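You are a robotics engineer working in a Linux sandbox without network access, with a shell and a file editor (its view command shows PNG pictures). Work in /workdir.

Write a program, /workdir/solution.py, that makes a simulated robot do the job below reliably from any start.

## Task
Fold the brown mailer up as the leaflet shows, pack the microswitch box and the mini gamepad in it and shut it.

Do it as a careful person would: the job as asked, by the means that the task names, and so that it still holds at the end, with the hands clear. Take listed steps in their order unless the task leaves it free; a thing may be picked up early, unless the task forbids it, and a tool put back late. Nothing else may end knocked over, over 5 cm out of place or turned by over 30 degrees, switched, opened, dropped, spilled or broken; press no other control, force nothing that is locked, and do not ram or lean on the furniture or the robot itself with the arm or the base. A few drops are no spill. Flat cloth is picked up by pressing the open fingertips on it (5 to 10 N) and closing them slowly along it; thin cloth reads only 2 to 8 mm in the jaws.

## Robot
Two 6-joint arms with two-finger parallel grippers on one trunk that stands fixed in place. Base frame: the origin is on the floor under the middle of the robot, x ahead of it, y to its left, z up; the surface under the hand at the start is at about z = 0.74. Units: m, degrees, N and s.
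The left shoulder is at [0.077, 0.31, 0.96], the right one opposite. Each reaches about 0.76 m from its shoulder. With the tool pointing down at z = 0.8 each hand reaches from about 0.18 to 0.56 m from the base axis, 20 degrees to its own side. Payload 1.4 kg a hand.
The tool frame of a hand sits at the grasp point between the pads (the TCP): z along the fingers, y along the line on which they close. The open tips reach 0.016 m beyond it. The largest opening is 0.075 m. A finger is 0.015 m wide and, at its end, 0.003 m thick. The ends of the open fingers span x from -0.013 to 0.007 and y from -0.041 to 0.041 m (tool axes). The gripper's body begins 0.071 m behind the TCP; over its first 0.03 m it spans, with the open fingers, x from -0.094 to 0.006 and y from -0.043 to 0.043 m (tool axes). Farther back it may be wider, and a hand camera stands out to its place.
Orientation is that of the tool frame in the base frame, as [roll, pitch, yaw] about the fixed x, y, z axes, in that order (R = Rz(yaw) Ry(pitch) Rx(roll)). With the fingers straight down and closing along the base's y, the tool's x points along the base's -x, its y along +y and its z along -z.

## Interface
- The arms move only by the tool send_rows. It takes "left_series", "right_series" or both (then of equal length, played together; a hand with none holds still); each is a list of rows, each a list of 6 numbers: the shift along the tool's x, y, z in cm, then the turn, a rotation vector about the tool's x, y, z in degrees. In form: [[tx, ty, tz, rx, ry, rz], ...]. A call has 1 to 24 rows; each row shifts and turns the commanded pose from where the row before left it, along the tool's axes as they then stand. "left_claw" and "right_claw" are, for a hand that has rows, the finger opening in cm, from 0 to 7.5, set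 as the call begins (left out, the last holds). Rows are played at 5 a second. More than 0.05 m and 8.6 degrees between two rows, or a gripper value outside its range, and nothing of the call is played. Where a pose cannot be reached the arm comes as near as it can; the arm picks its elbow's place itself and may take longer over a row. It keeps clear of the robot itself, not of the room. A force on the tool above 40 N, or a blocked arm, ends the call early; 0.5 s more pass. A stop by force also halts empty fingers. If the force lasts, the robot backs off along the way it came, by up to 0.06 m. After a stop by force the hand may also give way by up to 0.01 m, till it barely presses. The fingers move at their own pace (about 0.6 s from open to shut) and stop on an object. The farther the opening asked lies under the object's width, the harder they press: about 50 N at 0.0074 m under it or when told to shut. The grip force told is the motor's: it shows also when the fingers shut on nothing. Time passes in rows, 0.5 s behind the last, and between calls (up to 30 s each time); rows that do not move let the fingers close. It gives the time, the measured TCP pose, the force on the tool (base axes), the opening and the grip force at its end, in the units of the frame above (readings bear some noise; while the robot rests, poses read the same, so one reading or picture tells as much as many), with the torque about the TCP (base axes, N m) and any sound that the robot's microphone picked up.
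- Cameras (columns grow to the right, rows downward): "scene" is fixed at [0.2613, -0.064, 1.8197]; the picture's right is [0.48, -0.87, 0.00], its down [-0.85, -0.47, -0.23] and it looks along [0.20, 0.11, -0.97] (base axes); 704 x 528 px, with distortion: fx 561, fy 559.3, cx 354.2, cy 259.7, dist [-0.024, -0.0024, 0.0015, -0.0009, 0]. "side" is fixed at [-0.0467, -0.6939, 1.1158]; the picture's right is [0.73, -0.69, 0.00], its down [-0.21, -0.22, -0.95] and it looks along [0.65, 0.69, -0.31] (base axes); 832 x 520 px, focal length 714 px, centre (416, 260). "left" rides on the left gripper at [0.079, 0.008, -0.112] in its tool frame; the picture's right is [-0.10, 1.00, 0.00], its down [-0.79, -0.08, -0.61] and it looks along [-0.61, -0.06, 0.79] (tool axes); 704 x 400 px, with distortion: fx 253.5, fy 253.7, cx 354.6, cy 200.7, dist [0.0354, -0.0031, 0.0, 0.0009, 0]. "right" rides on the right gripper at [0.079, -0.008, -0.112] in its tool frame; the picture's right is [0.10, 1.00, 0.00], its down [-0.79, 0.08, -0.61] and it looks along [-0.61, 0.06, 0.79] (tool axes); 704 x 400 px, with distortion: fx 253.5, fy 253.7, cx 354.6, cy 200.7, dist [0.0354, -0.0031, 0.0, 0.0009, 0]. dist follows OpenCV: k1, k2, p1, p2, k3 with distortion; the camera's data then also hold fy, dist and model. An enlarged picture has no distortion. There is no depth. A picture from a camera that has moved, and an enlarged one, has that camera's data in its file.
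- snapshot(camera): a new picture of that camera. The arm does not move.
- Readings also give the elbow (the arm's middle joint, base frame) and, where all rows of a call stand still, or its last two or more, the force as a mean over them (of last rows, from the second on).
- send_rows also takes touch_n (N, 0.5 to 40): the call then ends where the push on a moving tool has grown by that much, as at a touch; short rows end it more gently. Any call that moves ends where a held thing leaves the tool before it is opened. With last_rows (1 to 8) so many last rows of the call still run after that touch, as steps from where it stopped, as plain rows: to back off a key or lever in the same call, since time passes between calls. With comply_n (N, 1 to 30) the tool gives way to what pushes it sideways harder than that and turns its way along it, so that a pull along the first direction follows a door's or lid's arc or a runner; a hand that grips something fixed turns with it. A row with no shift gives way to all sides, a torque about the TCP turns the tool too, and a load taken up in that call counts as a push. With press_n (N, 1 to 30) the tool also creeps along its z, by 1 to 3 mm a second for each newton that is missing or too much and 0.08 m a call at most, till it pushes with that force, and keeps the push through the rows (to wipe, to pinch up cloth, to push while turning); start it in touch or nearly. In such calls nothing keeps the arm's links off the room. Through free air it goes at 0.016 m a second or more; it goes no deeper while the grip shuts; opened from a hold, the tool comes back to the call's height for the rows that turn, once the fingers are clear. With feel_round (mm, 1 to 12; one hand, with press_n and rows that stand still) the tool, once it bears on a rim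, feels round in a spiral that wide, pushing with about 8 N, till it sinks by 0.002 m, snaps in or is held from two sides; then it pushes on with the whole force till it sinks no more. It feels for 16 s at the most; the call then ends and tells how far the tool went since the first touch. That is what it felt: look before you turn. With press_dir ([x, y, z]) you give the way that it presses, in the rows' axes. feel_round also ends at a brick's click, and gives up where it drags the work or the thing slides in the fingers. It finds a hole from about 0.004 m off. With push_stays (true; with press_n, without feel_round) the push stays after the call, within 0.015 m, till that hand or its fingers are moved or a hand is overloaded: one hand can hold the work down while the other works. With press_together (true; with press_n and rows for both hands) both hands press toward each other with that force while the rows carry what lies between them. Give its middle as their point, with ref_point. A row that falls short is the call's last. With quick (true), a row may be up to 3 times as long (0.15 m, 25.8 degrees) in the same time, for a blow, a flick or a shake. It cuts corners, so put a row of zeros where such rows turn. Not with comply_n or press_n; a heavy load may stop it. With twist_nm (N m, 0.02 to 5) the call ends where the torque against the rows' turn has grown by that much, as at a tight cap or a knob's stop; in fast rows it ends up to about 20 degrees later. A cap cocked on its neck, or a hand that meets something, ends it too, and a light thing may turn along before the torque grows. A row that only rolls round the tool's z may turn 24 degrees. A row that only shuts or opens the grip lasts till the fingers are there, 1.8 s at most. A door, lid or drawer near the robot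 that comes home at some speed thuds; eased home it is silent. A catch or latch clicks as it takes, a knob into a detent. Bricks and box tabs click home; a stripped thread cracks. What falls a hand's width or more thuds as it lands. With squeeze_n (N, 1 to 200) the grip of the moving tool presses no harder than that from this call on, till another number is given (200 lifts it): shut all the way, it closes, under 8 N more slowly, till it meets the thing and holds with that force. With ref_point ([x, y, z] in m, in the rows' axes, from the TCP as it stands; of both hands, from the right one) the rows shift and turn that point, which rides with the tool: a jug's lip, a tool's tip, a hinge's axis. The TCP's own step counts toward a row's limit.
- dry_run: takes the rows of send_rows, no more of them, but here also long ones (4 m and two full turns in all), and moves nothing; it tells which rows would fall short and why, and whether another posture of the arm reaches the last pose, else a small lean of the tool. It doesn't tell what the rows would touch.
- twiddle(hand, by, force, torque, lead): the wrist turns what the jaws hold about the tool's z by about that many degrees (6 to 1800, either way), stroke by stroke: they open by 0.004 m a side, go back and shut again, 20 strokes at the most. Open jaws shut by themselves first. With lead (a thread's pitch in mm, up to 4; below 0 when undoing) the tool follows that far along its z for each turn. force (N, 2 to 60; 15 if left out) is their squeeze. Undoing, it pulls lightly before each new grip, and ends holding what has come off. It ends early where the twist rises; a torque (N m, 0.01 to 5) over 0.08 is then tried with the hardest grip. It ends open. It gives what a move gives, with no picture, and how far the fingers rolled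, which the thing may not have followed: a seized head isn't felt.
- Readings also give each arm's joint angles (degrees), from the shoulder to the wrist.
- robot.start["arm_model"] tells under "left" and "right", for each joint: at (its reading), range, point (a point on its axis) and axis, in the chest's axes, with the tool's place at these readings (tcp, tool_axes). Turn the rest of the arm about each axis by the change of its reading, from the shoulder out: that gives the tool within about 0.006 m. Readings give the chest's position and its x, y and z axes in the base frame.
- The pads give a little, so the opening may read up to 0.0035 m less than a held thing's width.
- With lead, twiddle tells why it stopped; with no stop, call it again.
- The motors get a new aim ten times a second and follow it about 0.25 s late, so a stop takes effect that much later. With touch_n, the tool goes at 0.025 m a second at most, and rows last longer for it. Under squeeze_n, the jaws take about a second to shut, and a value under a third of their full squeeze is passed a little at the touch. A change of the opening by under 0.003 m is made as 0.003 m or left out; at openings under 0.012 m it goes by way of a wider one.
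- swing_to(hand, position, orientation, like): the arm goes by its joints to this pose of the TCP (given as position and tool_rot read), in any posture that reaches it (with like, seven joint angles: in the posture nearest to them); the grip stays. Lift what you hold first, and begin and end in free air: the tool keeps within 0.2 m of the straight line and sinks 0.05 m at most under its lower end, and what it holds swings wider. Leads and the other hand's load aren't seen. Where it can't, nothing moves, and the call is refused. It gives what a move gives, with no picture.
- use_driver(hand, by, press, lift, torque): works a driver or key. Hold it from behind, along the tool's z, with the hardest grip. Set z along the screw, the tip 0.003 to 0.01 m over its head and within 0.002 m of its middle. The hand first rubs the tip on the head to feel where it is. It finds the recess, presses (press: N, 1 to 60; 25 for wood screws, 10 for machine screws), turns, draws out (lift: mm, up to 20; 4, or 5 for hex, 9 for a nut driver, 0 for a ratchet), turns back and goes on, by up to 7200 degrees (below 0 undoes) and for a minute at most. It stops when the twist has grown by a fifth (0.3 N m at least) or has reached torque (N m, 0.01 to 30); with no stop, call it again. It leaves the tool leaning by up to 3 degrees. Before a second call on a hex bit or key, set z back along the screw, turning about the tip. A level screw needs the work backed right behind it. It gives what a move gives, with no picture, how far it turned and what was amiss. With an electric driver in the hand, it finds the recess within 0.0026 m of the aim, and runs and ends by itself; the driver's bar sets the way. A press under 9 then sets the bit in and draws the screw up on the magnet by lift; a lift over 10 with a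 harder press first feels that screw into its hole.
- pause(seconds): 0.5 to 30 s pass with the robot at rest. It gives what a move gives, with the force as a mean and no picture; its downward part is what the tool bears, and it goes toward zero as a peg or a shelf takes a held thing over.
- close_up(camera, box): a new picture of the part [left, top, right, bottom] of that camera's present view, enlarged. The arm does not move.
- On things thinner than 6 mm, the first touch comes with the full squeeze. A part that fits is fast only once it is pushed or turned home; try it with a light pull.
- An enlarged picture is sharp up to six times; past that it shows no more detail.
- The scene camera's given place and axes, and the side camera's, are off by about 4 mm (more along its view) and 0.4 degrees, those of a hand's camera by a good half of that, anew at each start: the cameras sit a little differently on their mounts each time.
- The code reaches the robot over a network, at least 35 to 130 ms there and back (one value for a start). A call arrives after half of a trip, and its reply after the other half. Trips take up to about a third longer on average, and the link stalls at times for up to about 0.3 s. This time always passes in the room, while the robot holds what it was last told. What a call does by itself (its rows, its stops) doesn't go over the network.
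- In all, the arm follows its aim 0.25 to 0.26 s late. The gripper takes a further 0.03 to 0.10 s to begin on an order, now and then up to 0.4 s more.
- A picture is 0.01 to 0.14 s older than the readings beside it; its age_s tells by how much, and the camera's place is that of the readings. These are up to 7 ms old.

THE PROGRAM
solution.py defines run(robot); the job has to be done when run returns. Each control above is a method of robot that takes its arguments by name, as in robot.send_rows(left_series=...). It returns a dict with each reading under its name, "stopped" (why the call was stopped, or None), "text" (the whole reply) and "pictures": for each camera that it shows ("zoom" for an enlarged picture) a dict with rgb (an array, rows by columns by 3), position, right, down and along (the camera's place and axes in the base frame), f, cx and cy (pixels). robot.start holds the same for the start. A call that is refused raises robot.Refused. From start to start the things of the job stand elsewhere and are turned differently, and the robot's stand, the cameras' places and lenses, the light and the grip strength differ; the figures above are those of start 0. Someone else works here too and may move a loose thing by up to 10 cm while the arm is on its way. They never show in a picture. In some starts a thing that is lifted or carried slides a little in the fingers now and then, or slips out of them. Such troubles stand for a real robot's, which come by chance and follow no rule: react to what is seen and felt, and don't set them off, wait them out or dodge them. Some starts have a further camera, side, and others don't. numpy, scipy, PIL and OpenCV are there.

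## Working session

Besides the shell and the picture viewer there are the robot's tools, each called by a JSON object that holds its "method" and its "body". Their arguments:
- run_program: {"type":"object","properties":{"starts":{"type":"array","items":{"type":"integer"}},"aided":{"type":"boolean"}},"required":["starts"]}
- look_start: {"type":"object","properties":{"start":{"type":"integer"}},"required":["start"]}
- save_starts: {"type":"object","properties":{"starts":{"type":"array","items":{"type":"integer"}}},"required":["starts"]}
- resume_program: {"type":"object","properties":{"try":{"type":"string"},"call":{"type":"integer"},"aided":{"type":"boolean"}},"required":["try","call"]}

Start 0 reads:
t: 0.0
left_position: [0.3515, 0.4937, 0.9518]
left_tool_rot: [178.7, 0.1, -179.8]
left_ft_force: [-0.4, -0.2, 0.2]
left_ft_torque: [0.03, 0.04, 0.02]
left_width: 0.075
left_finger_force: 0.0
left_joint angles: [-29.6, 25.2, 0.0, 80.1, 74.0, 91.1, -29.4]
left_elbow: [0.1751, 0.3651, 1.1988]
right_position: [0.3543, -0.1741, 0.9525]
right_tool_rot: [179.7, 0.0, 179.9]
right_ft_force: [0.1, -0.4, -0.1]
right_ft_torque: [-0.01, -0.04, -0.01]
right_width: 0.075
right_finger_force: 0.1
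right_joint angles: [20.3, 19.7, 0.0, 87.7, 72.5, 89.8, 20.3]
right_elbow: [0.162, -0.262, 1.2091]
chest position: [-0.0, 0.0, 0.96]
chest axes: [[1.0, 0.0, 0.0], [0.0, 1.0, 0.0], [0.0, 0.0, 1.0]]
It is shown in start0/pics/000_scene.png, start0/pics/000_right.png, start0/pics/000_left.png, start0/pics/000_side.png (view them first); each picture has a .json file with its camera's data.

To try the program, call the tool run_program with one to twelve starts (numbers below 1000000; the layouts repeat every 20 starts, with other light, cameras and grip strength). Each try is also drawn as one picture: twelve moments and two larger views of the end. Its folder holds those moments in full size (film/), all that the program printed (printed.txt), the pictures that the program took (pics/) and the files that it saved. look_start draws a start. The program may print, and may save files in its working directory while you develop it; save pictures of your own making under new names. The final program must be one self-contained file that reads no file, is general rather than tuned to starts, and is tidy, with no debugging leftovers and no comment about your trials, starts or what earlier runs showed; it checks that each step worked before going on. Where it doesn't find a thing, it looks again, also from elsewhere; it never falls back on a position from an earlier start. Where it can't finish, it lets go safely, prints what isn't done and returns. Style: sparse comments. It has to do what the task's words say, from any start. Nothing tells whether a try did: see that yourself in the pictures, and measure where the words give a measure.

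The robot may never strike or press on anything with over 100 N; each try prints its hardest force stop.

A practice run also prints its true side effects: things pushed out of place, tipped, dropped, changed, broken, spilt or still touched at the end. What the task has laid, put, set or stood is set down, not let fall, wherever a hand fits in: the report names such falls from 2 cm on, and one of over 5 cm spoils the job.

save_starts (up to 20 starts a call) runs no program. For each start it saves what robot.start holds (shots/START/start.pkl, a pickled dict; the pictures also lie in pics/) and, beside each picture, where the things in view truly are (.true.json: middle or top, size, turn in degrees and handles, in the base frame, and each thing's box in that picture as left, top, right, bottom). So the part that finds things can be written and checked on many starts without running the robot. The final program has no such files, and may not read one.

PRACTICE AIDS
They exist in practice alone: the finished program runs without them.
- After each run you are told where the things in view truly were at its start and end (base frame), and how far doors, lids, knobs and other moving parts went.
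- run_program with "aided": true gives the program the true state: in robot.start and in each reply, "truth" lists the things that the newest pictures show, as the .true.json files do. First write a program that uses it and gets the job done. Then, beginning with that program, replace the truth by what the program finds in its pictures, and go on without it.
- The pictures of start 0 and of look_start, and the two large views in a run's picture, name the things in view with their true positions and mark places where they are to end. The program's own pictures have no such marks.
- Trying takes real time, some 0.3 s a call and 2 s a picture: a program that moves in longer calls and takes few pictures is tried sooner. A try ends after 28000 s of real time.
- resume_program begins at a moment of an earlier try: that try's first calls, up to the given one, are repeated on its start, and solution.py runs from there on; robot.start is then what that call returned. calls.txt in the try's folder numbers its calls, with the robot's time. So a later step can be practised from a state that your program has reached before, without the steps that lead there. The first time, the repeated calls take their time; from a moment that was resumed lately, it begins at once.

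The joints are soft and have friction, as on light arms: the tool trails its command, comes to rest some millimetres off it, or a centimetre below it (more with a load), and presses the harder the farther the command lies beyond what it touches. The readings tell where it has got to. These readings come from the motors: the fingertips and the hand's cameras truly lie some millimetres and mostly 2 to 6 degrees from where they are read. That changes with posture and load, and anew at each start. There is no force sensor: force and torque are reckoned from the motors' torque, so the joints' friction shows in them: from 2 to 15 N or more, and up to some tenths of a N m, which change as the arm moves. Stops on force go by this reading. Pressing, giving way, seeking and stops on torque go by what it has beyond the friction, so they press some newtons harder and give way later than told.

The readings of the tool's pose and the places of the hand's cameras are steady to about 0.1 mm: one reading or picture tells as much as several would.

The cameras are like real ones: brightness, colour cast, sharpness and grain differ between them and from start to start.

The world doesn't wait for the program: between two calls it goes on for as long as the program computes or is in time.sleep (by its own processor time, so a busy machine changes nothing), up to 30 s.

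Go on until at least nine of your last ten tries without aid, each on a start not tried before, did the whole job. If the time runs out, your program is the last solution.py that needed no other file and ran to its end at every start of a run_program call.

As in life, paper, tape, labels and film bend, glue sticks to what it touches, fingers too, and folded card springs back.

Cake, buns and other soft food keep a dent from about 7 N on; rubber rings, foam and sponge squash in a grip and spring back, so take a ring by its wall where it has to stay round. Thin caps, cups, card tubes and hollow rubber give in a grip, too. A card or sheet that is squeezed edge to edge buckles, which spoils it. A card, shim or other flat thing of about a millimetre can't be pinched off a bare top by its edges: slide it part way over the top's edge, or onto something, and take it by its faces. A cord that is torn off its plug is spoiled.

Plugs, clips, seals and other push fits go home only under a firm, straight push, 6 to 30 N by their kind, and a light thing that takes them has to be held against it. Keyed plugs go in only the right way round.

```bash
cd /workdir; ls -laR . | head -50; nproc; free -g; python3 -c "import cv2, numpy, scipy; print(cv2.__version__, numpy.__version__, scipy.__version__)"; python3 --version
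```

```text
.:
total 16
drwxr-xr-x  4 agent agent 4096 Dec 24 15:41 .
drwxr-xr-x 22 root  root  4096 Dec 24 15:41 ..
drwxr-xr-x  2 agent agent 4096 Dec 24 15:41 pics
drwxr-xr-x  3 agent agent 4096 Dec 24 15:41 start0

./pics:
total 8
drwxr-xr-x 2 agent agent 4096 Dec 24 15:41 .
drwxr-xr-x 4 agent agent 4096 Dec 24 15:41 ..

./start0:
total 12
drwxr-xr-x 3 agent agent 4096 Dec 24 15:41 .
drwxr-xr-x 4 agent agent 4096 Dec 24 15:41 ..
drwxr-xr-x 2 agent agent 4096 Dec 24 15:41 pics

./start0/pics:
total 1832
drwxr-xr-x 2 agent agent   4096 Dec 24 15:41 .
drwxr-xr-x 3 agent agent   4096 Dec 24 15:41 ..
-rw-r--r-- 1 agent agent    273 Jan  1  1970 000_left.json
-rw-r--r-- 1 agent agent 352012 Jan  1  1970 000_left.png
-rw-r--r-- 1 agent agent    272 Jan  1  1970 000_right.json
-rw-r--r-- 1 agent agent 346145 Jan  1  1970 000_right.png
-rw-r--r-- 1 agent agent    274 Jan  1  1970 000_scene.json
-rw-r--r-- 1 agent agent 513768 Jan  1  1970 000_scene.png
-rw-r--r-- 1 agent agent    196 Jan  1  1970 000_side.json
-rw-r--r-- 1 agent agent 633592 Jan  1  1970 000_side.png
2
               total        used        free      shared  buff/cache   available
Mem:               3           0           3           0           0           3
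Swap:              0           0           0
4.12.0 2.3.5 1.16.1
Python 3.13.15
```

View /workdir/start0/pics/000_scene.png

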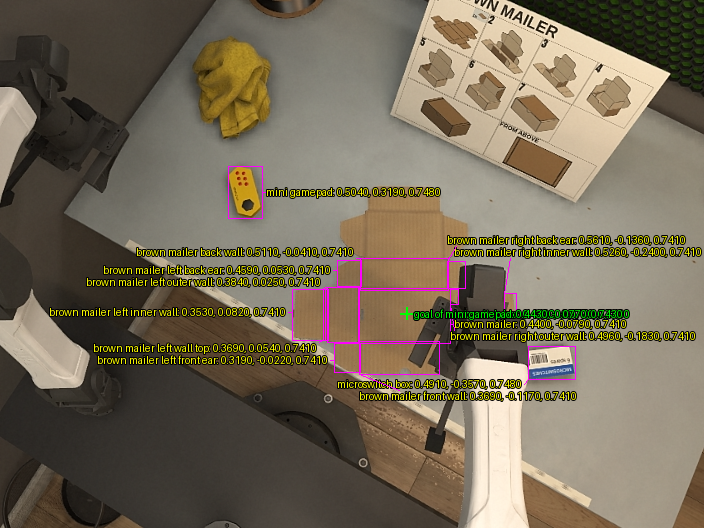

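View /workdir/start0/pics/000_side.png

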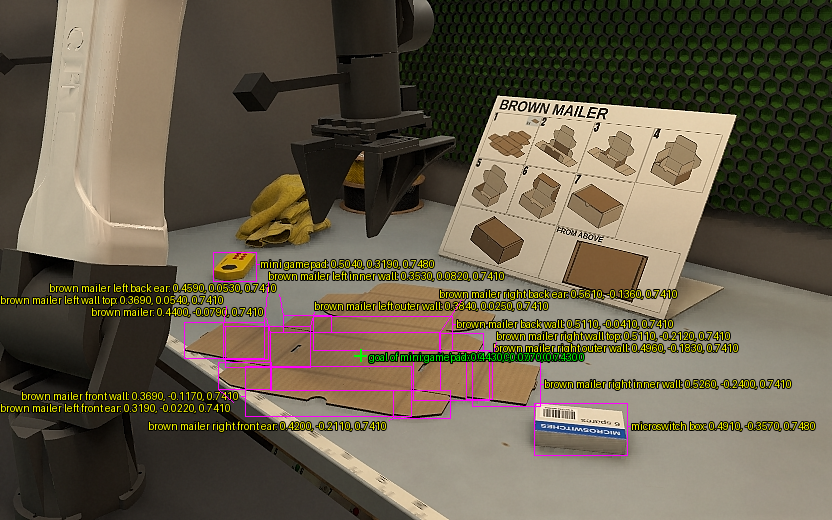

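View /workdir/start0/pics/000_left.png

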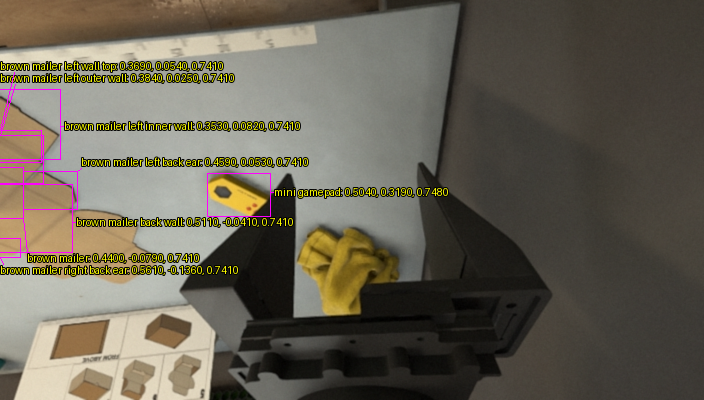

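View /workdir/start0/pics/000_right.png

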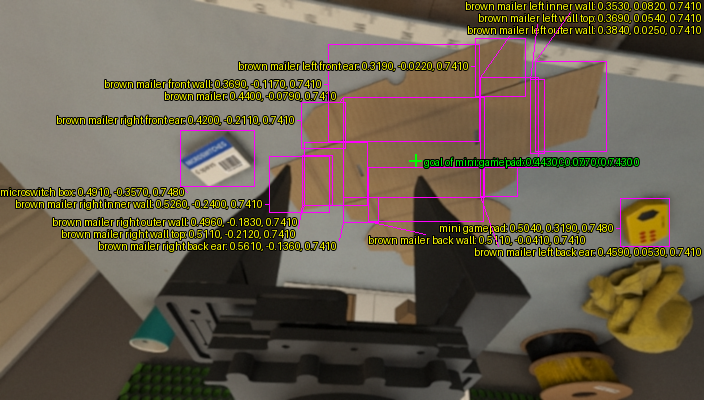

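{"method": "save_starts", "body": {"starts": [0,1,2,3,4,5,6,7,8,9,10,11,12,13,14,15,16,17,18,19]}}

```text
shots/0: start.pkl, pics/000_scene.true.json, pics/000_right.true.json, pics/000_left.true.json, pics/000_side.true.json
shots/1: start.pkl, pics/000_scene.true.json, pics/000_right.true.json, pics/000_left.true.json, pics/000_side.true.json
shots/2: start.pkl, pics/000_scene.true.json, pics/000_right.true.json, pics/000_left.true.json, pics/000_side.true.json
shots/3: start.pkl, pics/000_scene.true.json, pics/000_right.true.json, pics/000_left.true.json, pics/000_side.true.json
shots/4: start.pkl, pics/000_scene.true.json, pics/000_right.true.json, pics/000_left.true.json, pics/000_side.true.json
shots/5: start.pkl, pics/000_scene.true.json, pics/000_right.true.json, pics/000_left.true.json, pics/000_side.true.json
shots/6: start.pkl, pics/000_scene.true.json, pics/000_right.true.json, pics/000_left.true.json, pics/000_side.true.json
shots/7: start.pkl, pics/000_scene.true.json, pics/000_right.true.json, pics/000_left.true.json, pics/000_side.true.json
shots/8: start.pkl, pics/000_scene.true.json, pics/000_right.true.json, pics/000_left.true.json, pics/000_side.true.json
shots/9: start.pkl, pics/000_scene.true.json, pics/000_right.true.json, pics/000_left.true.json, pics/000_side.true.json
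shots/10: start.pkl, pics/000_scene.true.json, pics/000_right.true.json, pics/000_left.true.json, pics/000_side.true.json
shots/11: start.pkl, pics/000_scene.true.json, pics/000_right.true.json, pics/000_left.true.json, pics/000_side.true.json
shots/12: start.pkl, pics/000_scene.true.json, pics/000_right.true.json, pics/000_left.true.json, pics/000_side.true.json
shots/13: start.pkl, pics/000_scene.true.json, pics/000_right.true.json, pics/000_left.true.json, pics/000_side.true.json
shots/14: start.pkl, pics/000_scene.true.json, pics/000_right.true.json, pics/000_left.true.json, pics/000_side.true.json
shots/15: start.pkl, pics/000_scene.true.json, pics/000_right.true.json, pics/000_left.true.json, pics/000_side.true.json
shots/16: start.pkl, pics/000_scene.true.json, pics/000_right.true.json, pics/000_left.true.json, pics/000_side.true.json
shots/17: start.pkl, pics/000_scene.true.json, pics/000_right.true.json, pics/000_left.true.json, pics/000_side.true.json
shots/18: start.pkl, pics/000_scene.true.json, pics/000_right.true.json, pics/000_left.true.json, pics/000_side.true.json
shots/19: start.pkl, pics/000_scene.true.json, pics/000_right.true.json, pics/000_left.true.json, pics/000_side.true.json
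```

```bash
cd /workdir; cat start0/pics/*.json; ls -R shots | head -40
```

```text
{"position": [0.2716, 0.4979, 1.0627], "right": [0.0929, 0.9955, 0.0224], "down": [0.7868, -0.0872, 0.611], "along": [0.6102, -0.0391, -0.7913], "f": 253.5, "cx": 354.6, "cy": 200.7, "fy": 253.7, "dist": [0.0354, -0.0031, 0.0, 0.0009, 0], "model": "radial", "age_s": 0.105}{"position": [0.2746, -0.1821, 1.0645], "right": [-0.0968, 0.9953, 0.0049], "down": [0.7875, 0.0736, 0.6118], "along": [0.6086, 0.063, -0.791], "f": 253.5, "cx": 354.6, "cy": 200.7, "fy": 253.7, "dist": [0.0354, -0.0031, 0.0, 0.0009, 0], "model": "radial", "age_s": 0.091}{"position": [0.2613, -0.064, 1.8197], "right": [0.485, -0.8745, 0.0], "down": [-0.8505, -0.4716, -0.233], "along": [0.2038, 0.113, -0.9725], "f": 561.0, "cx": 354.2, "cy": 259.7, "fy": 559.3, "dist": [-0.024, -0.0024, 0.0015, -0.0009, 0], "model": "radial", "age_s": 0.115}{"position": [-0.0467, -0.6939, 1.1158], "right": [0.7277, -0.6859, 0.0], "down": [-0.21, -0.2228, -0.952], "along": [0.653, 0.6927, -0.3062], "f": 714.3, "cx": 416.0, "cy": 260.0, "age_s": 0.091}shots:
0
1
10
11
12
13
14
15
16
17
18
19
2
3
4
5
6
7
8
9

shots/0:
pics
start.pkl

shots/0/pics:
000_left.json
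000_left.png
000_left.true.json
000_right.json
000_right.png
000_right.true.json
000_scene.json
000_scene.png
000_scene.true.json
000_side.json
000_side.png
000_side.true.json
```

```bash
cd /workdir; cat shots/0/pics/000_scene.true.json; echo; python3 -c "
import pickle
s=pickle.load(open('shots/0/start.pkl','rb'))
for k,v in s.items():
    if k=='pictures':
        for c,p in v.items(): print(c,{a:(b if a!='rgb' else b.shape) for a,b in p.items()})
    else: print(k,':',v)
"
```

```text
{"time_s": 0.0, "things": [{"name": "brown mailer", "centre": [0.44, -0.079, 0.741], "size": [0.176, 0.103, 0.003], "yaw": -62.0, "tilt": 0, "foot_top_z": [0.74, 0.743], "box": [358, 288, 450, 343]}, {"name": "microswitch box", "centre": [0.491, -0.357, 0.748], "size": [0.084, 0.052, 0.017], "yaw": 126.0, "tilt": 0, "foot_top_z": [0.74, 0.757], "box": [528, 346, 575, 379]}, {"name": "brown mailer inside", "top": [0.443, -0.077, 0.743], "size": [0.132, 0.076], "yaw": -62.0}, {"name": "mini gamepad", "centre": [0.504, 0.319, 0.748], "size": [0.11, 0.048, 0.017], "yaw": 45.0, "tilt": 0, "foot_top_z": [0.74, 0.757], "box": [228, 166, 262, 218]}, {"name": "brown mailer front wall", "centre": [0.369, -0.117, 0.741], "moves": "turns", "axis": [-0.47, 0.88, 0.0], "pivot": [0.394, -0.103, 0.741], "now": 0.0, "shut_open": [90.0, 0.0], "box": [359, 341, 439, 374]}, {"name": "brown mailer right front ear", "centre": [0.42, -0.211, 0.741], "handles": [[0.432, -0.224, 0.741]], "moves": "turns", "axis": [-0.88, -0.47, 0.0], "pivot": [0.408, -0.192, 0.741], "now": -0.0, "shut_open": [90.0, 0.0]}, {"name": "brown mailer right outer wall", "centre": [0.496, -0.183, 0.741], "moves": "turns", "axis": [-0.88, -0.47, 0.0], "pivot": [0.481, -0.157, 0.741], "now": -0.0, "shut_open": [90.0, 0.0], "box": [450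, 289, 458, 304]}, {"name": "brown mailer left front ear", "centre": [0.319, -0.022, 0.741], "handles": [[0.314, -0.005, 0.741]], "moves": "turns", "axis": [0.88, 0.47, 0.0], "pivot": [0.328, -0.043, 0.741], "now": -0.0, "shut_open": [90.0, 0.0], "box": [334, 343, 360, 372]}, {"name": "brown mailer right wall top", "centre": [0.511, -0.212, 0.741], "moves": "turns", "axis": [-0.88, -0.47, 0.0], "pivot": [0.509, -0.209, 0.741], "now": -0.0, "shut_open": [90.0, 0.0]}, {"name": "brown mailer right inner wall", "centre": [0.526, -0.24, 0.741], "handles": [[0.536, -0.259, 0.741]], "moves": "turns", "axis": [-0.88, -0.47, 0.0], "pivot": [0.513, -0.215, 0.741], "now": -0.0, "shut_open": [90.0, 0.0], "box": [504, 293, 516, 317]}, {"name": "brown mailer left outer wall", "centre": [0.384, 0.025, 0.741], "moves": "turns", "axis": [0.88, 0.47, 0.0], "pivot": [0.398, -0.001, 0.741], "now": -0.0, "shut_open": [90.0, 0.0], "box": [327, 287, 359, 342]}, {"name": "brown mailer back wall", "centre": [0.511, -0.041, 0.741], "moves": "turns", "axis": [0.47, -0.88, 0.0], "pivot": [0.485, -0.055, 0.741], "now": -0.0, "shut_open": [90.0, 0.0], "box": [360, 258, 448, 290]}, {"name": "brown mailer right back ear", "centre": [0.561, -0.136, 0.741], "handles": [[0.565, -0.153, 0.741]], "moves": "turns", "axis": [-0.88, -0.47, 0.0], "pivot": [0.552, -0.115, 0.741], "now": 0.0, "shut_open": [90.0, 0.0], "box": [447, 261, 465, 288]}, {"name": "brown mailer left wall top", "centre": [0.369, 0.054, 0.741], "moves": "turns", "axis": [0.88, 0.47, 0.0], "pivot": [0.37, 0.051, 0.741], "now": -0.0, "shut_open": [90.0, 0.0], "box": [323, 289, 328, 340]}, {"name": "brown mailer left back ear", "centre": [0.459, 0.053, 0.741], "handles": [[0.448, 0.067, 0.741]], "moves": "turns", "axis": [0.88, 0.47, 0.0], "pivot":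 [0.472, 0.035, 0.741], "now": 0.0, "shut_open": [90.0, 0.0], "box": [337, 260, 361, 286]}, {"name": "brown mailer left inner wall", "centre": [0.353, 0.082, 0.741], "handles": [[0.343, 0.101, 0.741]], "moves": "turns", "axis": [0.88, 0.47, 0.0], "pivot": [0.367, 0.057, 0.741], "now": -0.0, "shut_open": [90.0, 0.0], "box": [292, 289, 325, 340]}]}
stopped : None
text : t: 0.0
left_position: [0.3515, 0.4937, 0.9518]
left_tool_rot: [178.7, 0.1, -179.8]
left_ft_force: [-0.4, -0.2, 0.2]
left_ft_torque: [0.03, 0.04, 0.02]
left_width: 0.075
left_finger_force: 0.0
left_joint angles: [-29.6, 25.2, 0.0, 80.1, 74.0, 91.1, -29.4]
left_elbow: [0.1751, 0.3651, 1.1988]
right_position: [0.3543, -0.1741, 0.9525]
right_tool_rot: [179.7, 0.0, 179.9]
right_ft_force: [0.1, -0.4, -0.1]
right_ft_torque: [-0.01, -0.04, -0.01]
right_width: 0.075
right_finger_force: 0.1
right_joint angles: [20.3, 19.7, 0.0, 87.7, 72.5, 89.8, 20.3]
right_elbow: [0.162, -0.262, 1.2091]
chest position: [-0.0, 0.0, 0.96]
chest axes: [[1.0, 0.0, 0.0], [0.0, 1.0, 0.0], [0.0, 0.0, 1.0]]
t : 0.0
left_position : [0.3515, 0.4937, 0.9518]
left_tool_rot : [178.7, 0.1, -179.8]
left_ft_force : [-0.4, -0.2, 0.2]
left_ft_torque : [0.03, 0.04, 0.02]
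left_width : 0.075
left_finger_force : 0.0
left_joint angles : [-29.6, 25.2, 0.0, 80.1, 74.0, 91.1, -29.4]
left_elbow : [0.1751, 0.3651, 1.1988]
right_position : [0.3543, -0.1741, 0.9525]
right_tool_rot : [179.7, 0.0, 179.9]
right_ft_force : [0.1, -0.4, -0.1]
right_ft_torque : [-0.01, -0.04, -0.01]
right_width : 0.075
right_finger_force : 0.1
right_joint angles : [20.3, 19.7, 0.0, 87.7, 72.5, 89.8, 20.3]
right_elbow : [0.162, -0.262, 1.2091]
chest position : [-0.0, 0.0, 0.96]
chest axes : [[1.0, 0.0, 0.0], [0.0, 1.0, 0.0], [0.0, 0.0, 1.0]]
scene {'position': array([ 0.2613, -0.064 ,  1.8197]), 'right': array([ 0.485 , -0.8745,  0.    ]), 'down': array([-0.8505, -0.4716, -0.233 ]), 'along': array([ 0.2038,  0.113 , -0.9725]), 'f': 561.0, 'cx': 354.2, 'cy': 259.7, 'fy': 559.3, 'dist': array([-0.024 , -0.0024,  0.0015, -0.0009,  0.    ]), 'model': 'radial', 'age_s': 0.115, 'rgb': (528, 704, 3)}
right {'position': array([ 0.2746, -0.1821,  1.0645]), 'right': array([-0.0968,  0.9953,  0.0049]), 'down': array([0.7875, 0.0736, 0.6118]), 'along': array([ 0.6086,  0.063 , -0.791 ]), 'f': 253.5, 'cx': 354.6, 'cy': 200.7, 'fy': 253.7, 'dist': array([ 0.0354, -0.0031,  0.    ,  0.0009,  0.    ]), 'model': 'radial', 'age_s': 0.091, 'rgb': (400, 704, 3)}
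left {'position': array([0.2716, 0.4979, 1.0627]), 'right': array([0.0929, 0.9955, 0.0224]), 'down': array([ 0.7868, -0.0872,  0.611 ]), 'along': array([ 0.6102, -0.0391, -0.7913]), 'f': 253.5, 'cx': 354.6, 'cy': 200.7, 'fy': 253.7, 'dist': array([ 0.0354, -0.0031,  0.    ,  0.0009,  0.    ]), 'model': 'radial', 'age_s': 0.105, 'rgb': (400, 704, 3)}
side {'position': array([-0.0467, -0.6939,  1.1158]), 'right': array([ 0.7277, -0.6859,  0.    ]), 'down': array([-0.21  , -0.2228, -0.952 ]), 'along': array([ 0.653 ,  0.6927, -0.3062]), 'f': 714.3, 'cx': 416.0, 'cy': 260.0, 'age_s': 0.091, 'rgb': (520, 832, 3)}
arm_model : {'left': {'at': [-29.56, 25.22, 0.0, 80.07, 74.03, 91.06, -29.35], 'range': [[-148.0, 173.0], [-88.0, 118.0], [0.0, 0.0], [2.0, 175.0], [-88.0, 88.0], [2.0, 178.0], [-118.0, 118.0]], 'point': [[0.06, 0.3, -0.0409], [0.0774, 0.3098, 0.0], [0.0774, 0.3098, 0.0], [0.1753, 0.3653, 0.2388], [0.3946, 0.4897, 0.2321], [0.4297, 0.5097, 0.1586], [0.3954, 0.491, 0.1228]], 'axis': [[0.0, 0.0, -1.0], [-0.4933, 0.8698, 0.0], [0.0, 0.0, 0.0], [-0.4933, 0.8698, 0.0], [-0.4933, 0.8698, 0.0], [0.8698, 0.4933, 0.0119], [-0.0013, -0.0219, 0.9998]], 'slides': [False, False, False, False, False, False, False], 'tcp': [0.3516, 0.4937, -0.0082], 'tool_axes': [[-1.0, -0.0037, -0.0013], [-0.0037, 0.9998, 0.0219], [0.0013, 0.0219, -0.9998]]}, 'right': {'at': [20.27, 19.66, 0.0, 87.72, 72.54, 89.75, 20.34], 'range': [[-148.0, 173.0], [-88.0, 118.0], [0.0, 0.0], [2.0, 175.0], [-88.0, 88.0], [2.0, 178.0], [-118.0, 118.0]], 'point': [[0.06, -0.3, -0.0409], [0.0788, -0.293, 0.0], [0.0788, -0.293, 0.0], [0.1621, -0.2623, 0.2486], [0.3982, -0.1751, 0.2327], [0.4354, -0.1614, 0.1588], [0.3983, -0.1749, 0.1234]], 'axis': [[0.0, 0.0, 1.0], [-0.3464, 0.9381, 0.0], [0.0, 0.0, 0.0], [-0.3464,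 0.9381, 0.0], [-0.3464, 0.9381, 0.0], [-0.9381, -0.3464, -0.0014], [-0.0002, 0.0046, -1.0]], 'slides': [False, False, False, False, False, False, False], 'tcp': [0.3543, -0.1743, -0.0076], 'tool_axes': [[-1.0, 0.0013, 0.0002], [0.0013, 1.0, 0.0046], [-0.0002, 0.0046, -1.0]]}}
```

```bash
cd /workdir; mkdir -p tmp; python3 -c "
from PIL import Image
for k in range(2):
    W=Image.new('RGB',(704*3,528*4))
    for i in range(10):
        s=k*10+i
        W.paste(Image.open(f'shots/{s}/pics/000_scene.png'),((i%3)*704,(i//3)*528))
    W.save(f'tmp/scenes{k}.png')
"
```

```text
(no output)
```

View /workdir/tmp/scenes0.png

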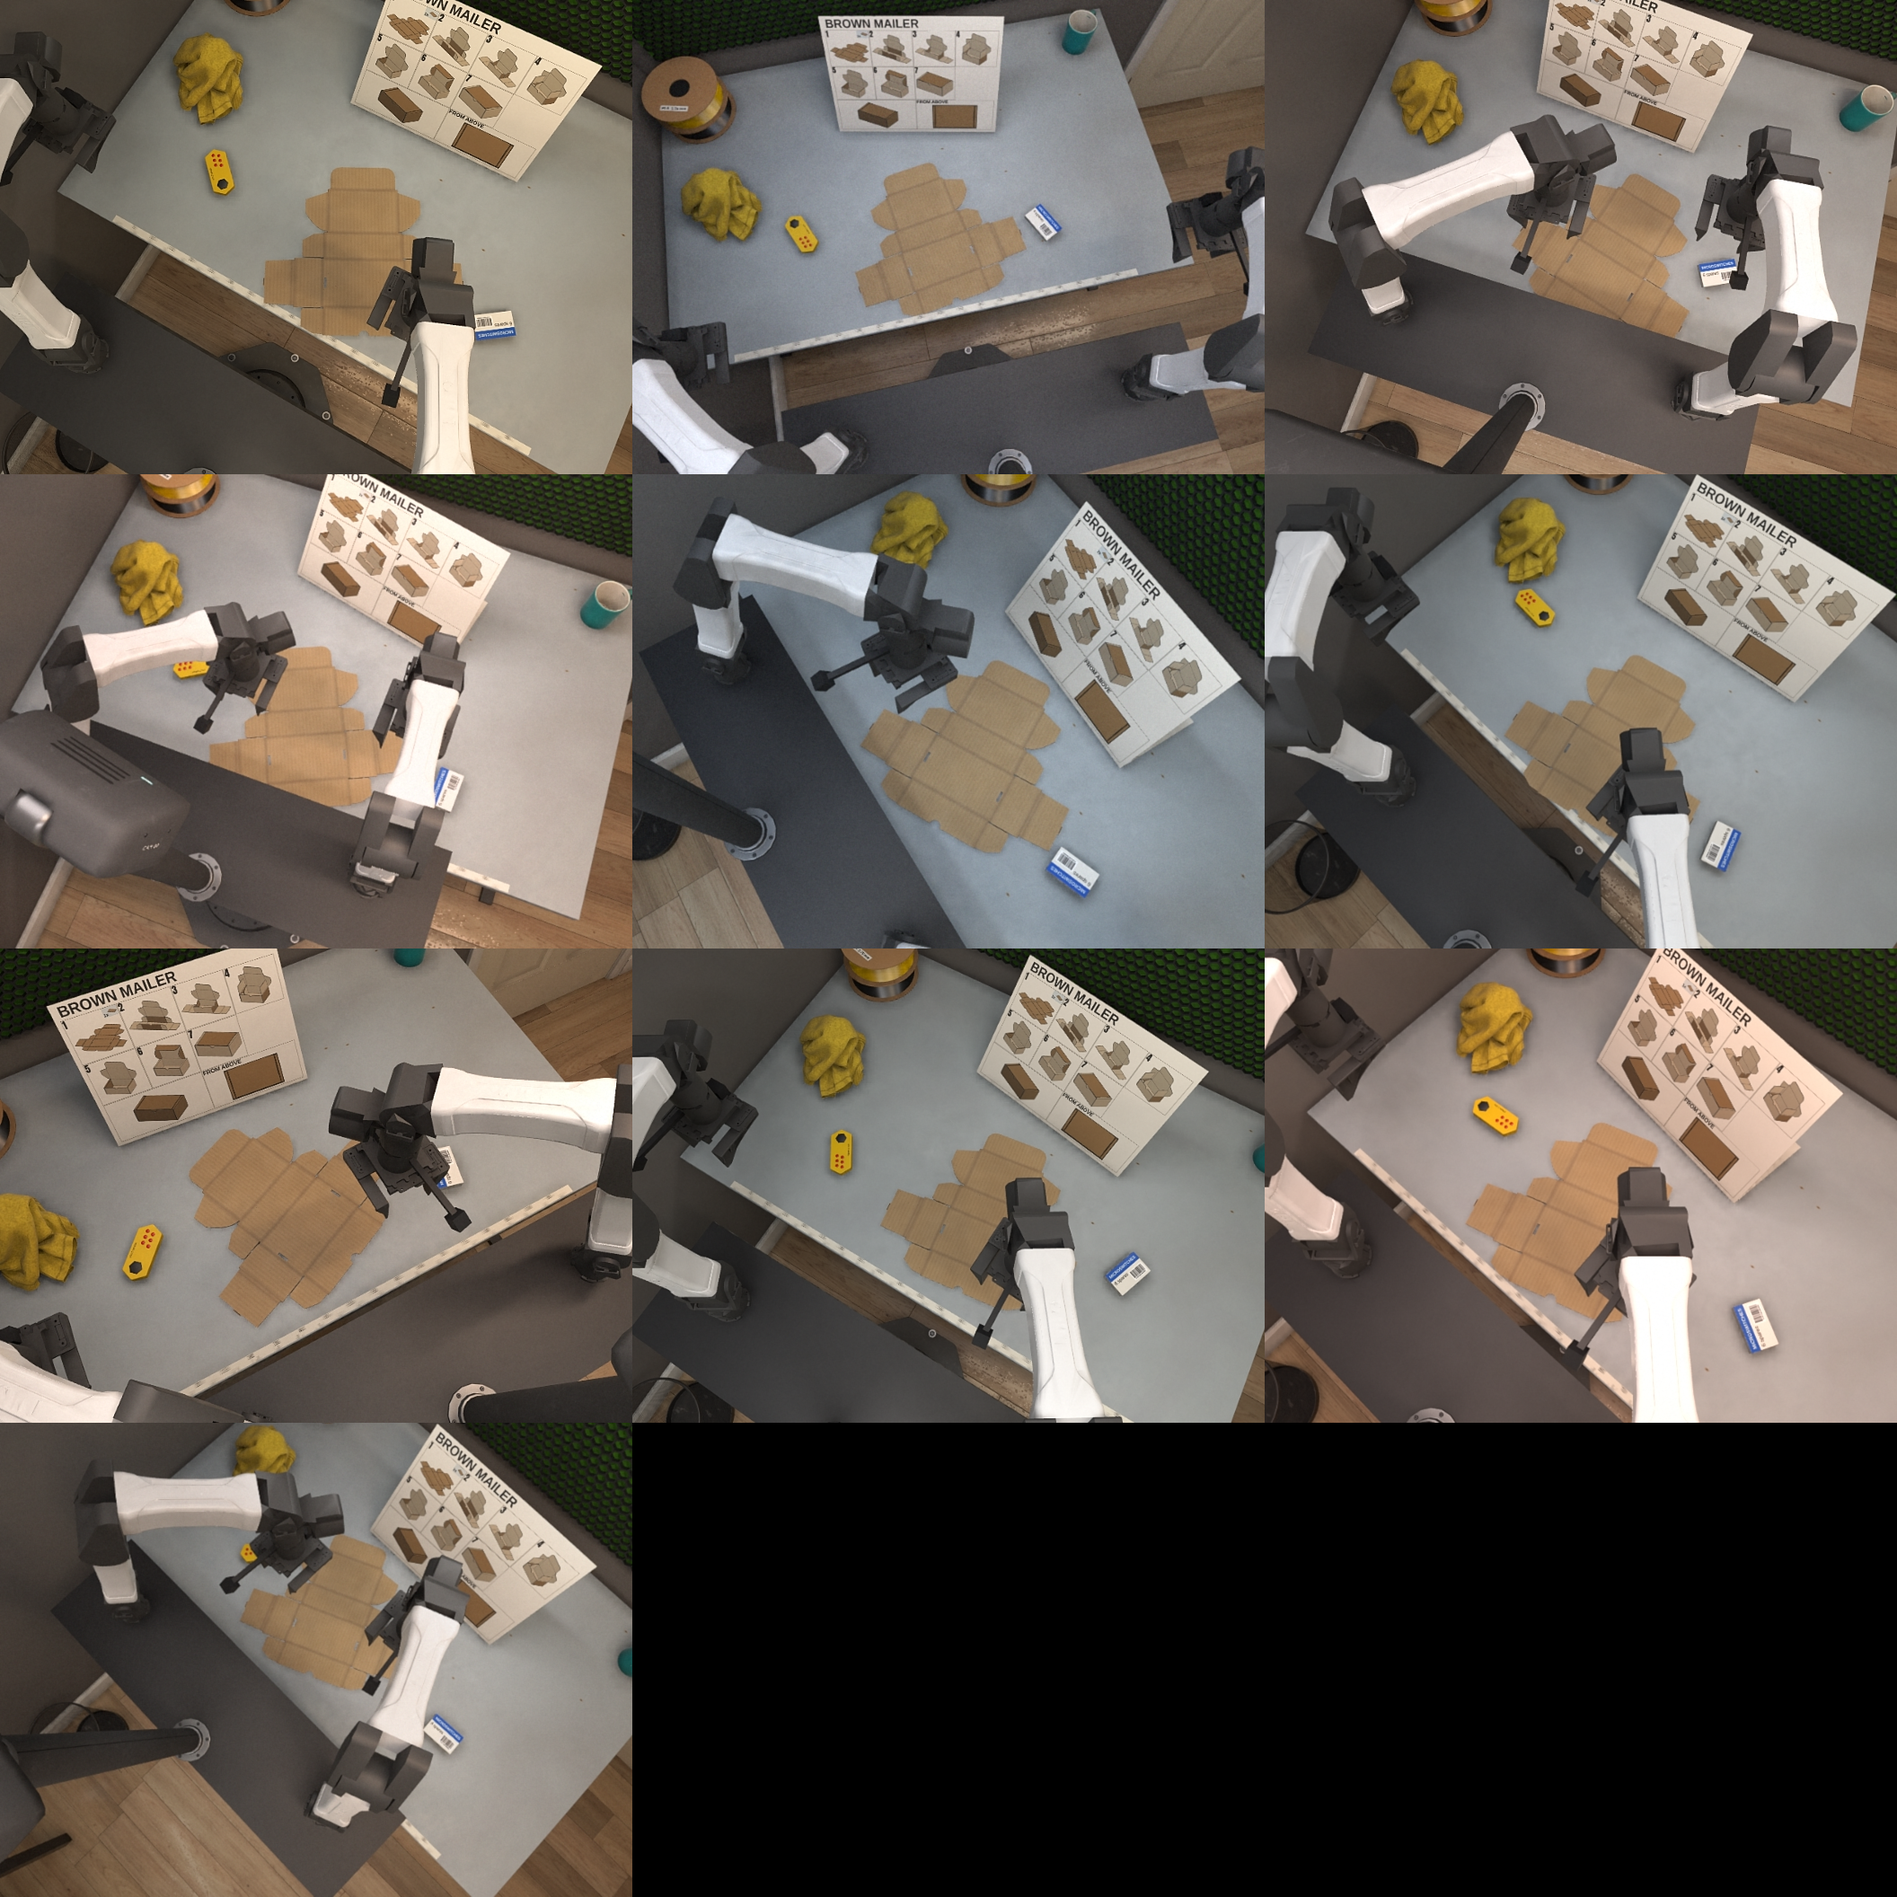

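View /workdir/tmp/scenes1.png

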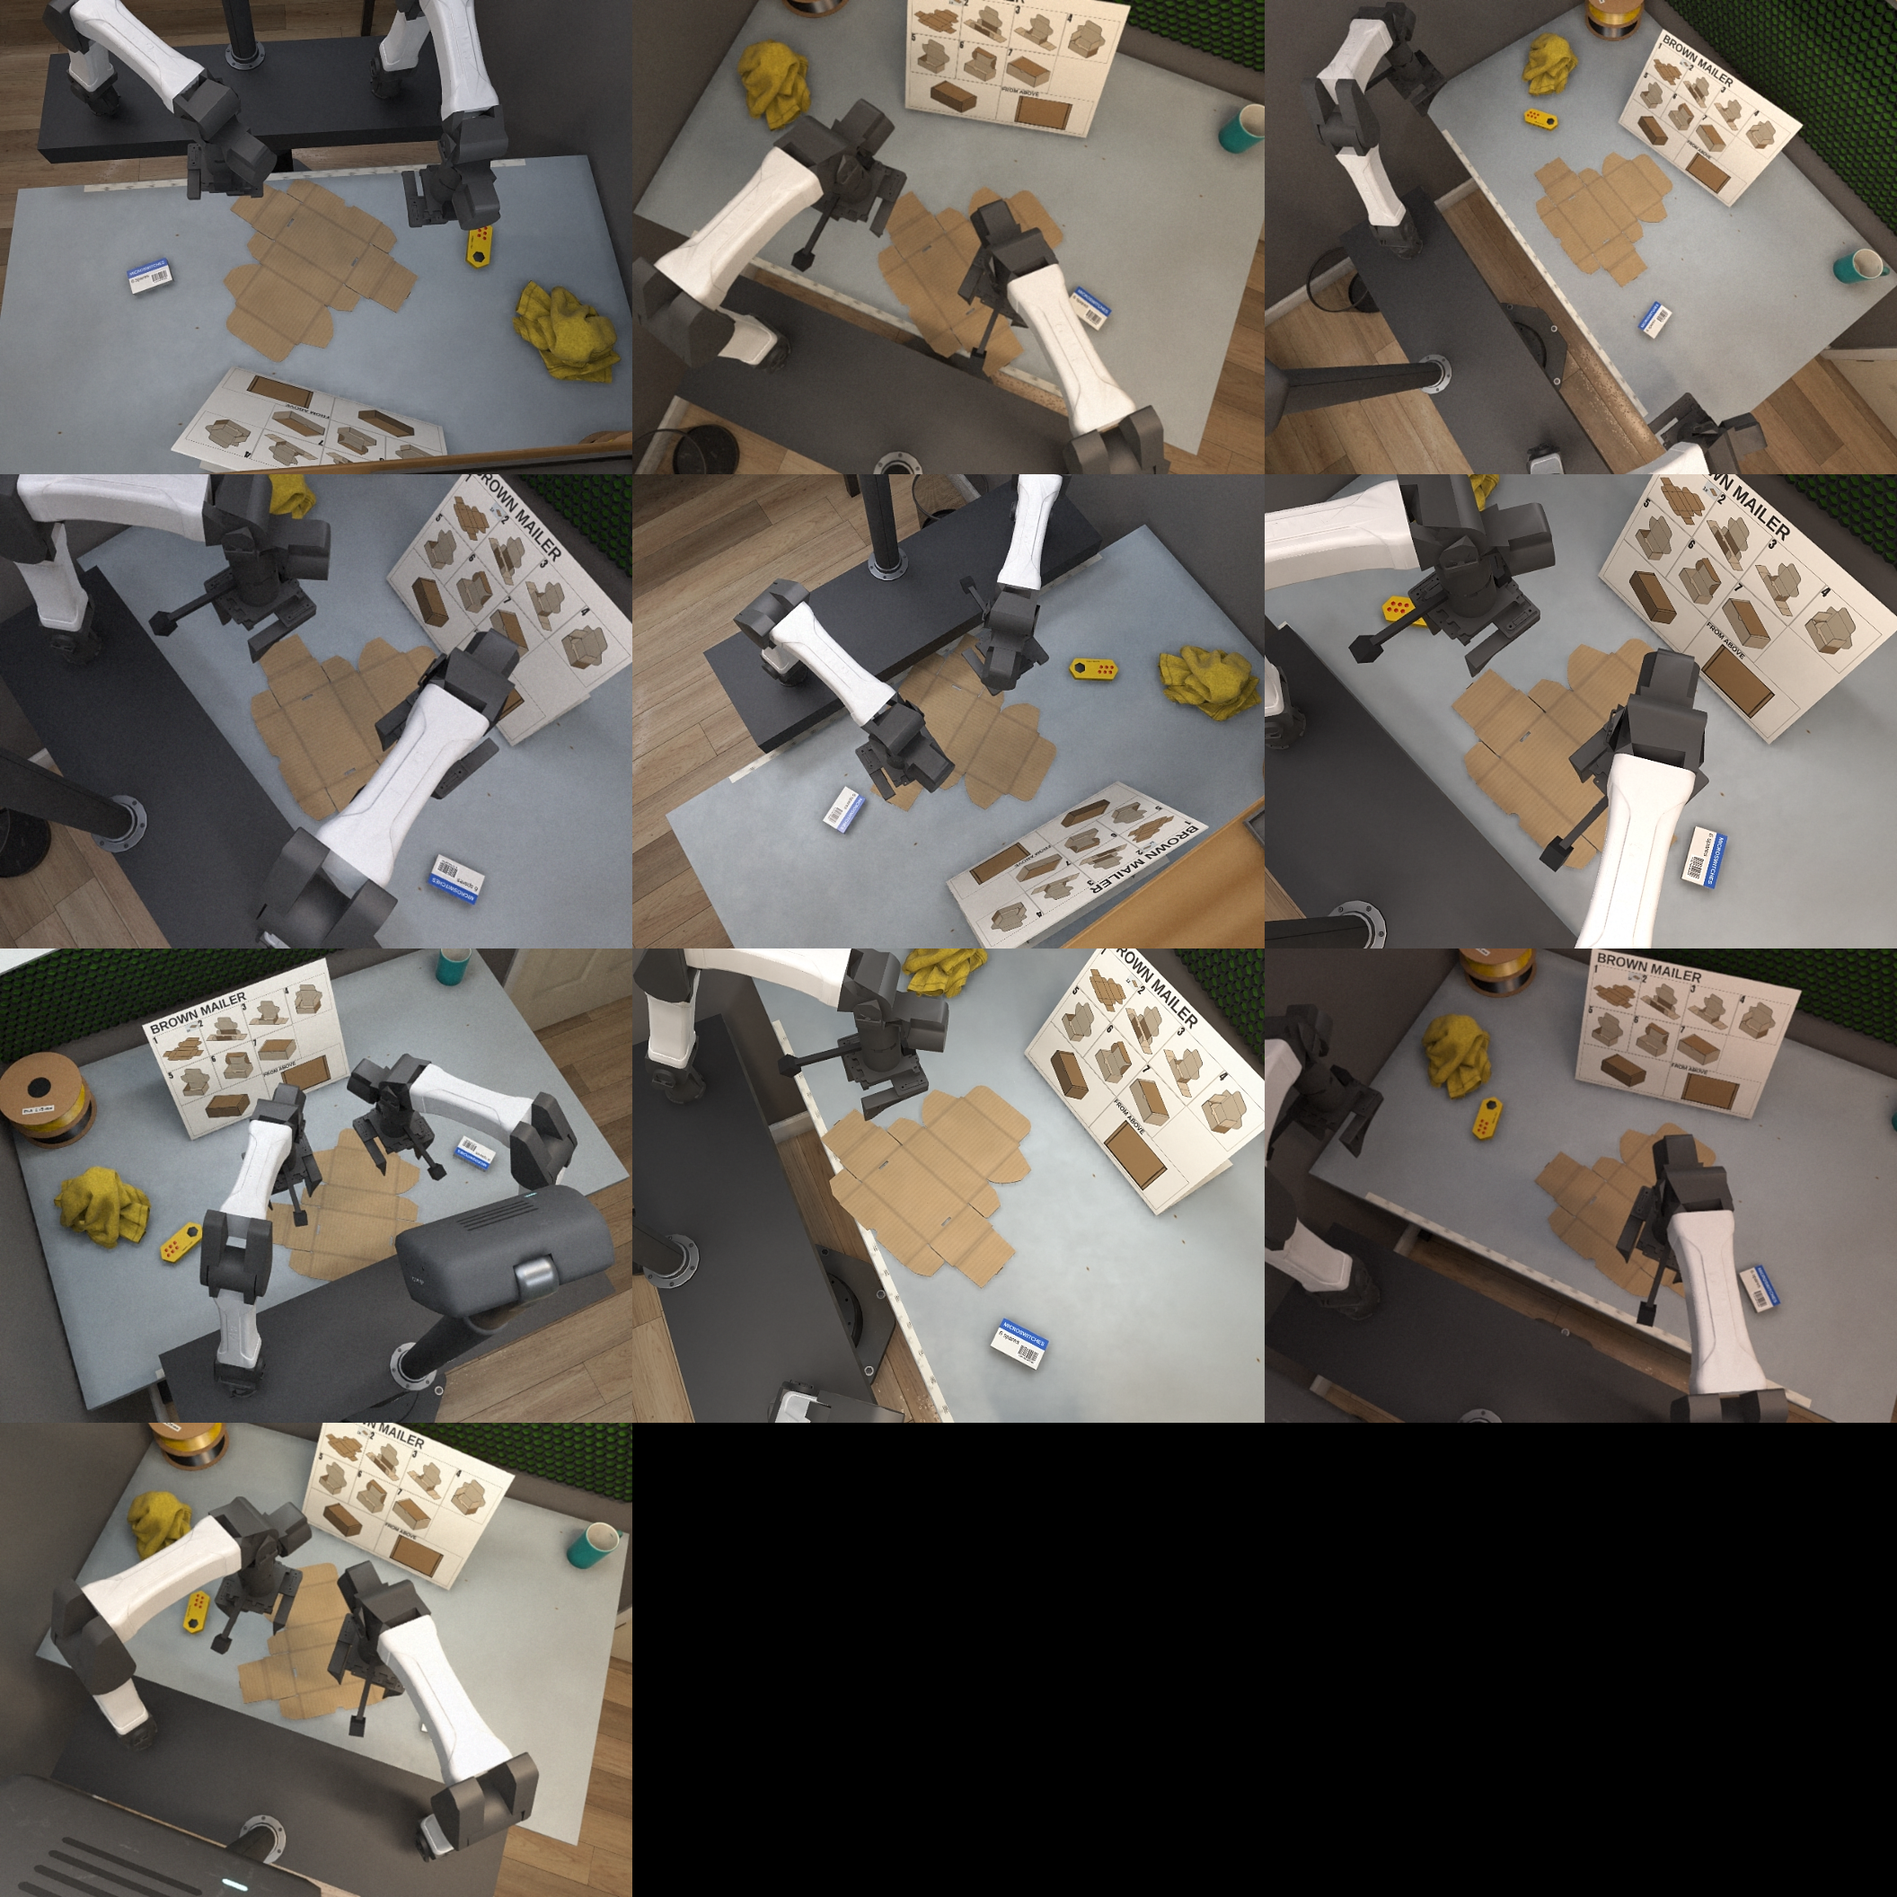

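```bash
cd /workdir; python3 -c "
import json,pickle,numpy as np,glob
for s in range(20):
    T={}
    for f in glob.glob(f'shots/{s}/pics/*.true.json'):
        for t in json.load(open(f))['things']: T[t['name']]=t
    st=pickle.load(open(f'shots/{s}/start.pkl','rb'))
    m=T['brown mailer'];g=T.get('mini gamepad');b=T.get('microswitch box')
    print(s,m['centre'],m['size'],m['yaw'],'| pad',g and (g['centre'][:2],g['size'],g['yaw']),'| box',b and (b['centre'][:2],b['size'],b['yaw']),list(st['pictures']).count('side'), np.round(st['pictures']['scene']['position'],2), st['pictures']['scene']['f'])
names=set()
for f in glob.glob('shots/*/pics/*.true.json'):
    for t in json.load(open(f))['things']: names.add(t['name'])
print(names)
"
```

```text
0 [0.44, -0.079, 0.741] [0.176, 0.103, 0.003] -62.0 | pad ([0.504, 0.319], [0.11, 0.048, 0.017], 45.0) | box ([0.491, -0.357], [0.084, 0.052, 0.017], 126.0) 1 [ 0.26 -0.06  1.82] 561.0
1 [0.431, 0.042, 0.741] [0.176, 0.103, 0.003] -82.0 | pad ([0.57, 0.373], [0.11, 0.048, 0.017], -156.0) | box ([0.471, -0.23], [0.084, 0.052, 0.017], -154.0) 1 [0.18 0.07 1.86] 508.5
2 [0.248, -0.069, 0.741] [0.176, 0.103, 0.003] -105.0 | pad ([0.39, 0.297], [0.11, 0.048, 0.017], 163.0) | box ([0.338, -0.325], [0.084, 0.052, 0.017], -64.0) 1 [ 0.12 -0.05  1.74] 488.8
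3 [0.267, -0.097, 0.741] [0.176, 0.103, 0.003] -65.0 | pad ([0.382, 0.214], [0.11, 0.048, 0.017], 122.0) | box ([0.301, -0.399], [0.084, 0.052, 0.017], -4.0) 1 [-0.05 -0.25  2.05] 695.7
4 [0.33, -0.089, 0.741] [0.176, 0.103, 0.003] -63.0 | pad ([0.413, 0.273], [0.11, 0.048, 0.017], 14.0) | box ([0.398, -0.352], [0.084, 0.052, 0.017], 110.0) 1 [ 0.16 -0.3   1.8 ] 613.1
5 [0.362, 0.068, 0.741] [0.176, 0.103, 0.003] -77.0 | pad ([0.527, 0.427], [0.11, 0.048, 0.017], 86.0) | box ([0.41, -0.213], [0.084, 0.052, 0.017], -164.0) 1 [ 0.2  -0.02  1.79] 563.9
6 [0.374, 0.067, 0.741] [0.176, 0.103, 0.003] -66.0 | pad ([0.468, 0.37], [0.11, 0.048, 0.017], -42.0) | box ([0.353, -0.224], [0.084, 0.052, 0.017], -14.0) 1 [0.06 0.21 1.74] 609.8
7 [0.412, -0.028, 0.741] [0.176, 0.103, 0.003] -83.0 | pad ([0.439, 0.347], [0.11, 0.048, 0.017], -146.0) | box ([0.514, -0.332], [0.084, 0.052, 0.017], -22.0) 1 [ 0.18 -0.09  1.78] 538.8
8 [0.342, 0.053, 0.741] [0.176, 0.103, 0.003] -73.0 | pad ([0.441, 0.358], [0.11, 0.048, 0.017], -87.0) | box ([0.442, -0.288], [0.084, 0.052, 0.017], 59.0) 1 [ 0.15 -0.13  1.77] 621.8
9 [0.337, -0.025, 0.741] [0.176, 0.103, 0.003] -66.0 | pad ([0.375, 0.24], [0.11, 0.048, 0.017], 143.0) | box ([0.362, -0.394], [0.084, 0.052, 0.017], -87.0) 1 [ 0.17 -0.17  1.75] 461.8
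10 [0.365, 0.142, 0.741] [0.176, 0.103, 0.003] -127.0 | pad ([0.394, 0.476], [0.11, 0.048, 0.017], 165.0) | box ([0.419, -0.221], [0.084, 0.052, 0.017], 107.0) 1 [0.75 0.1  1.81] 591.1
11 [0.324, 0.062, 0.741] [0.176, 0.103, 0.003] -123.0 | pad ([0.423, 0.423], [0.11, 0.048, 0.017], 11.0) | box ([0.38, -0.229], [0.084, 0.052, 0.017], -105.0) 1 [ 0.18 -0.01  1.8 ] 559.6
12 [0.491, 0.124, 0.741] [0.176, 0.103, 0.003] -90.0 | pad ([0.562, 0.469], [0.11, 0.048, 0.017], 123.0) | box ([0.465, -0.208], [0.084, 0.052, 0.017], 17.0) 1 [ 0.27 -0.17  1.86] 459.3
13 [0.323, -0.058, 0.741] [0.176, 0.103, 0.003] -99.0 | pad ([0.415, 0.263], [0.11, 0.048, 0.017], -42.0) | box ([0.333, -0.394], [0.084, 0.052, 0.017], 117.0) 1 [ 0.13 -0.27  1.73] 614.4
14 [0.28, -0.085, 0.741] [0.176, 0.103, 0.003] -63.0 | pad ([0.379, 0.268], [0.11, 0.048, 0.017], 54.0) | box ([0.343, -0.359], [0.084, 0.052, 0.017], -65.0) 1 [ 0.63 -0.3   2.05] 695.7
15 [0.322, -0.013, 0.741] [0.176, 0.103, 0.003] -87.0 | pad ([0.331, 0.37], [0.11, 0.048, 0.017], 127.0) | box ([0.385, -0.27], [0.084, 0.052, 0.017], -152.0) 1 [ 0.2  -0.17  1.75] 695.7
16 [0.263, -0.027, 0.741] [0.176, 0.103, 0.003] -123.0 | pad ([0.397, 0.33], [0.11, 0.048, 0.017], 112.0) | box ([0.331, -0.367], [0.084, 0.052, 0.017], 35.0) 1 [-0.09  0.21  2.07] 695.7
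17 [0.36, -0.013, 0.741] [0.176, 0.103, 0.003] -68.0 | pad ([0.424, 0.278], [0.11, 0.048, 0.017], -55.0) | box ([0.41, -0.338], [0.084, 0.052, 0.017], -53.0) 1 [ 0.25 -0.39  1.78] 657.8
18 [0.428, -0.062, 0.741] [0.176, 0.103, 0.003] -104.0 | pad ([0.524, 0.317], [0.11, 0.048, 0.017], -168.0) | box ([0.416, -0.368], [0.084, 0.052, 0.017], -135.0) 1 [ 0.11 -0.12  1.81] 581.3
19 [0.344, -0.003, 0.741] [0.176, 0.103, 0.003] -59.0 | pad ([0.364, 0.342], [0.11, 0.048, 0.017], 11.0) | box ([0.31, -0.268], [0.084, 0.052, 0.017], -176.0) 1 [ 0.09 -0.07  1.75] 496.5
{'brown mailer left wall top', 'brown mailer front wall', 'brown mailer left inner wall', 'brown mailer right wall top', 'brown mailer back wall', 'brown mailer', 'brown mailer right lid wing', 'brown mailer left lid wing', 'brown mailer left outer wall', 'brown mailer left front ear', 'brown mailer left back ear', 'microswitch box', 'brown mailer right outer wall', 'brown mailer right inner wall', 'brown mailer tuck flap', 'mini gamepad', 'brown mailer right front ear', 'brown mailer right back ear', 'brown mailer lid', 'brown mailer inside'}
```

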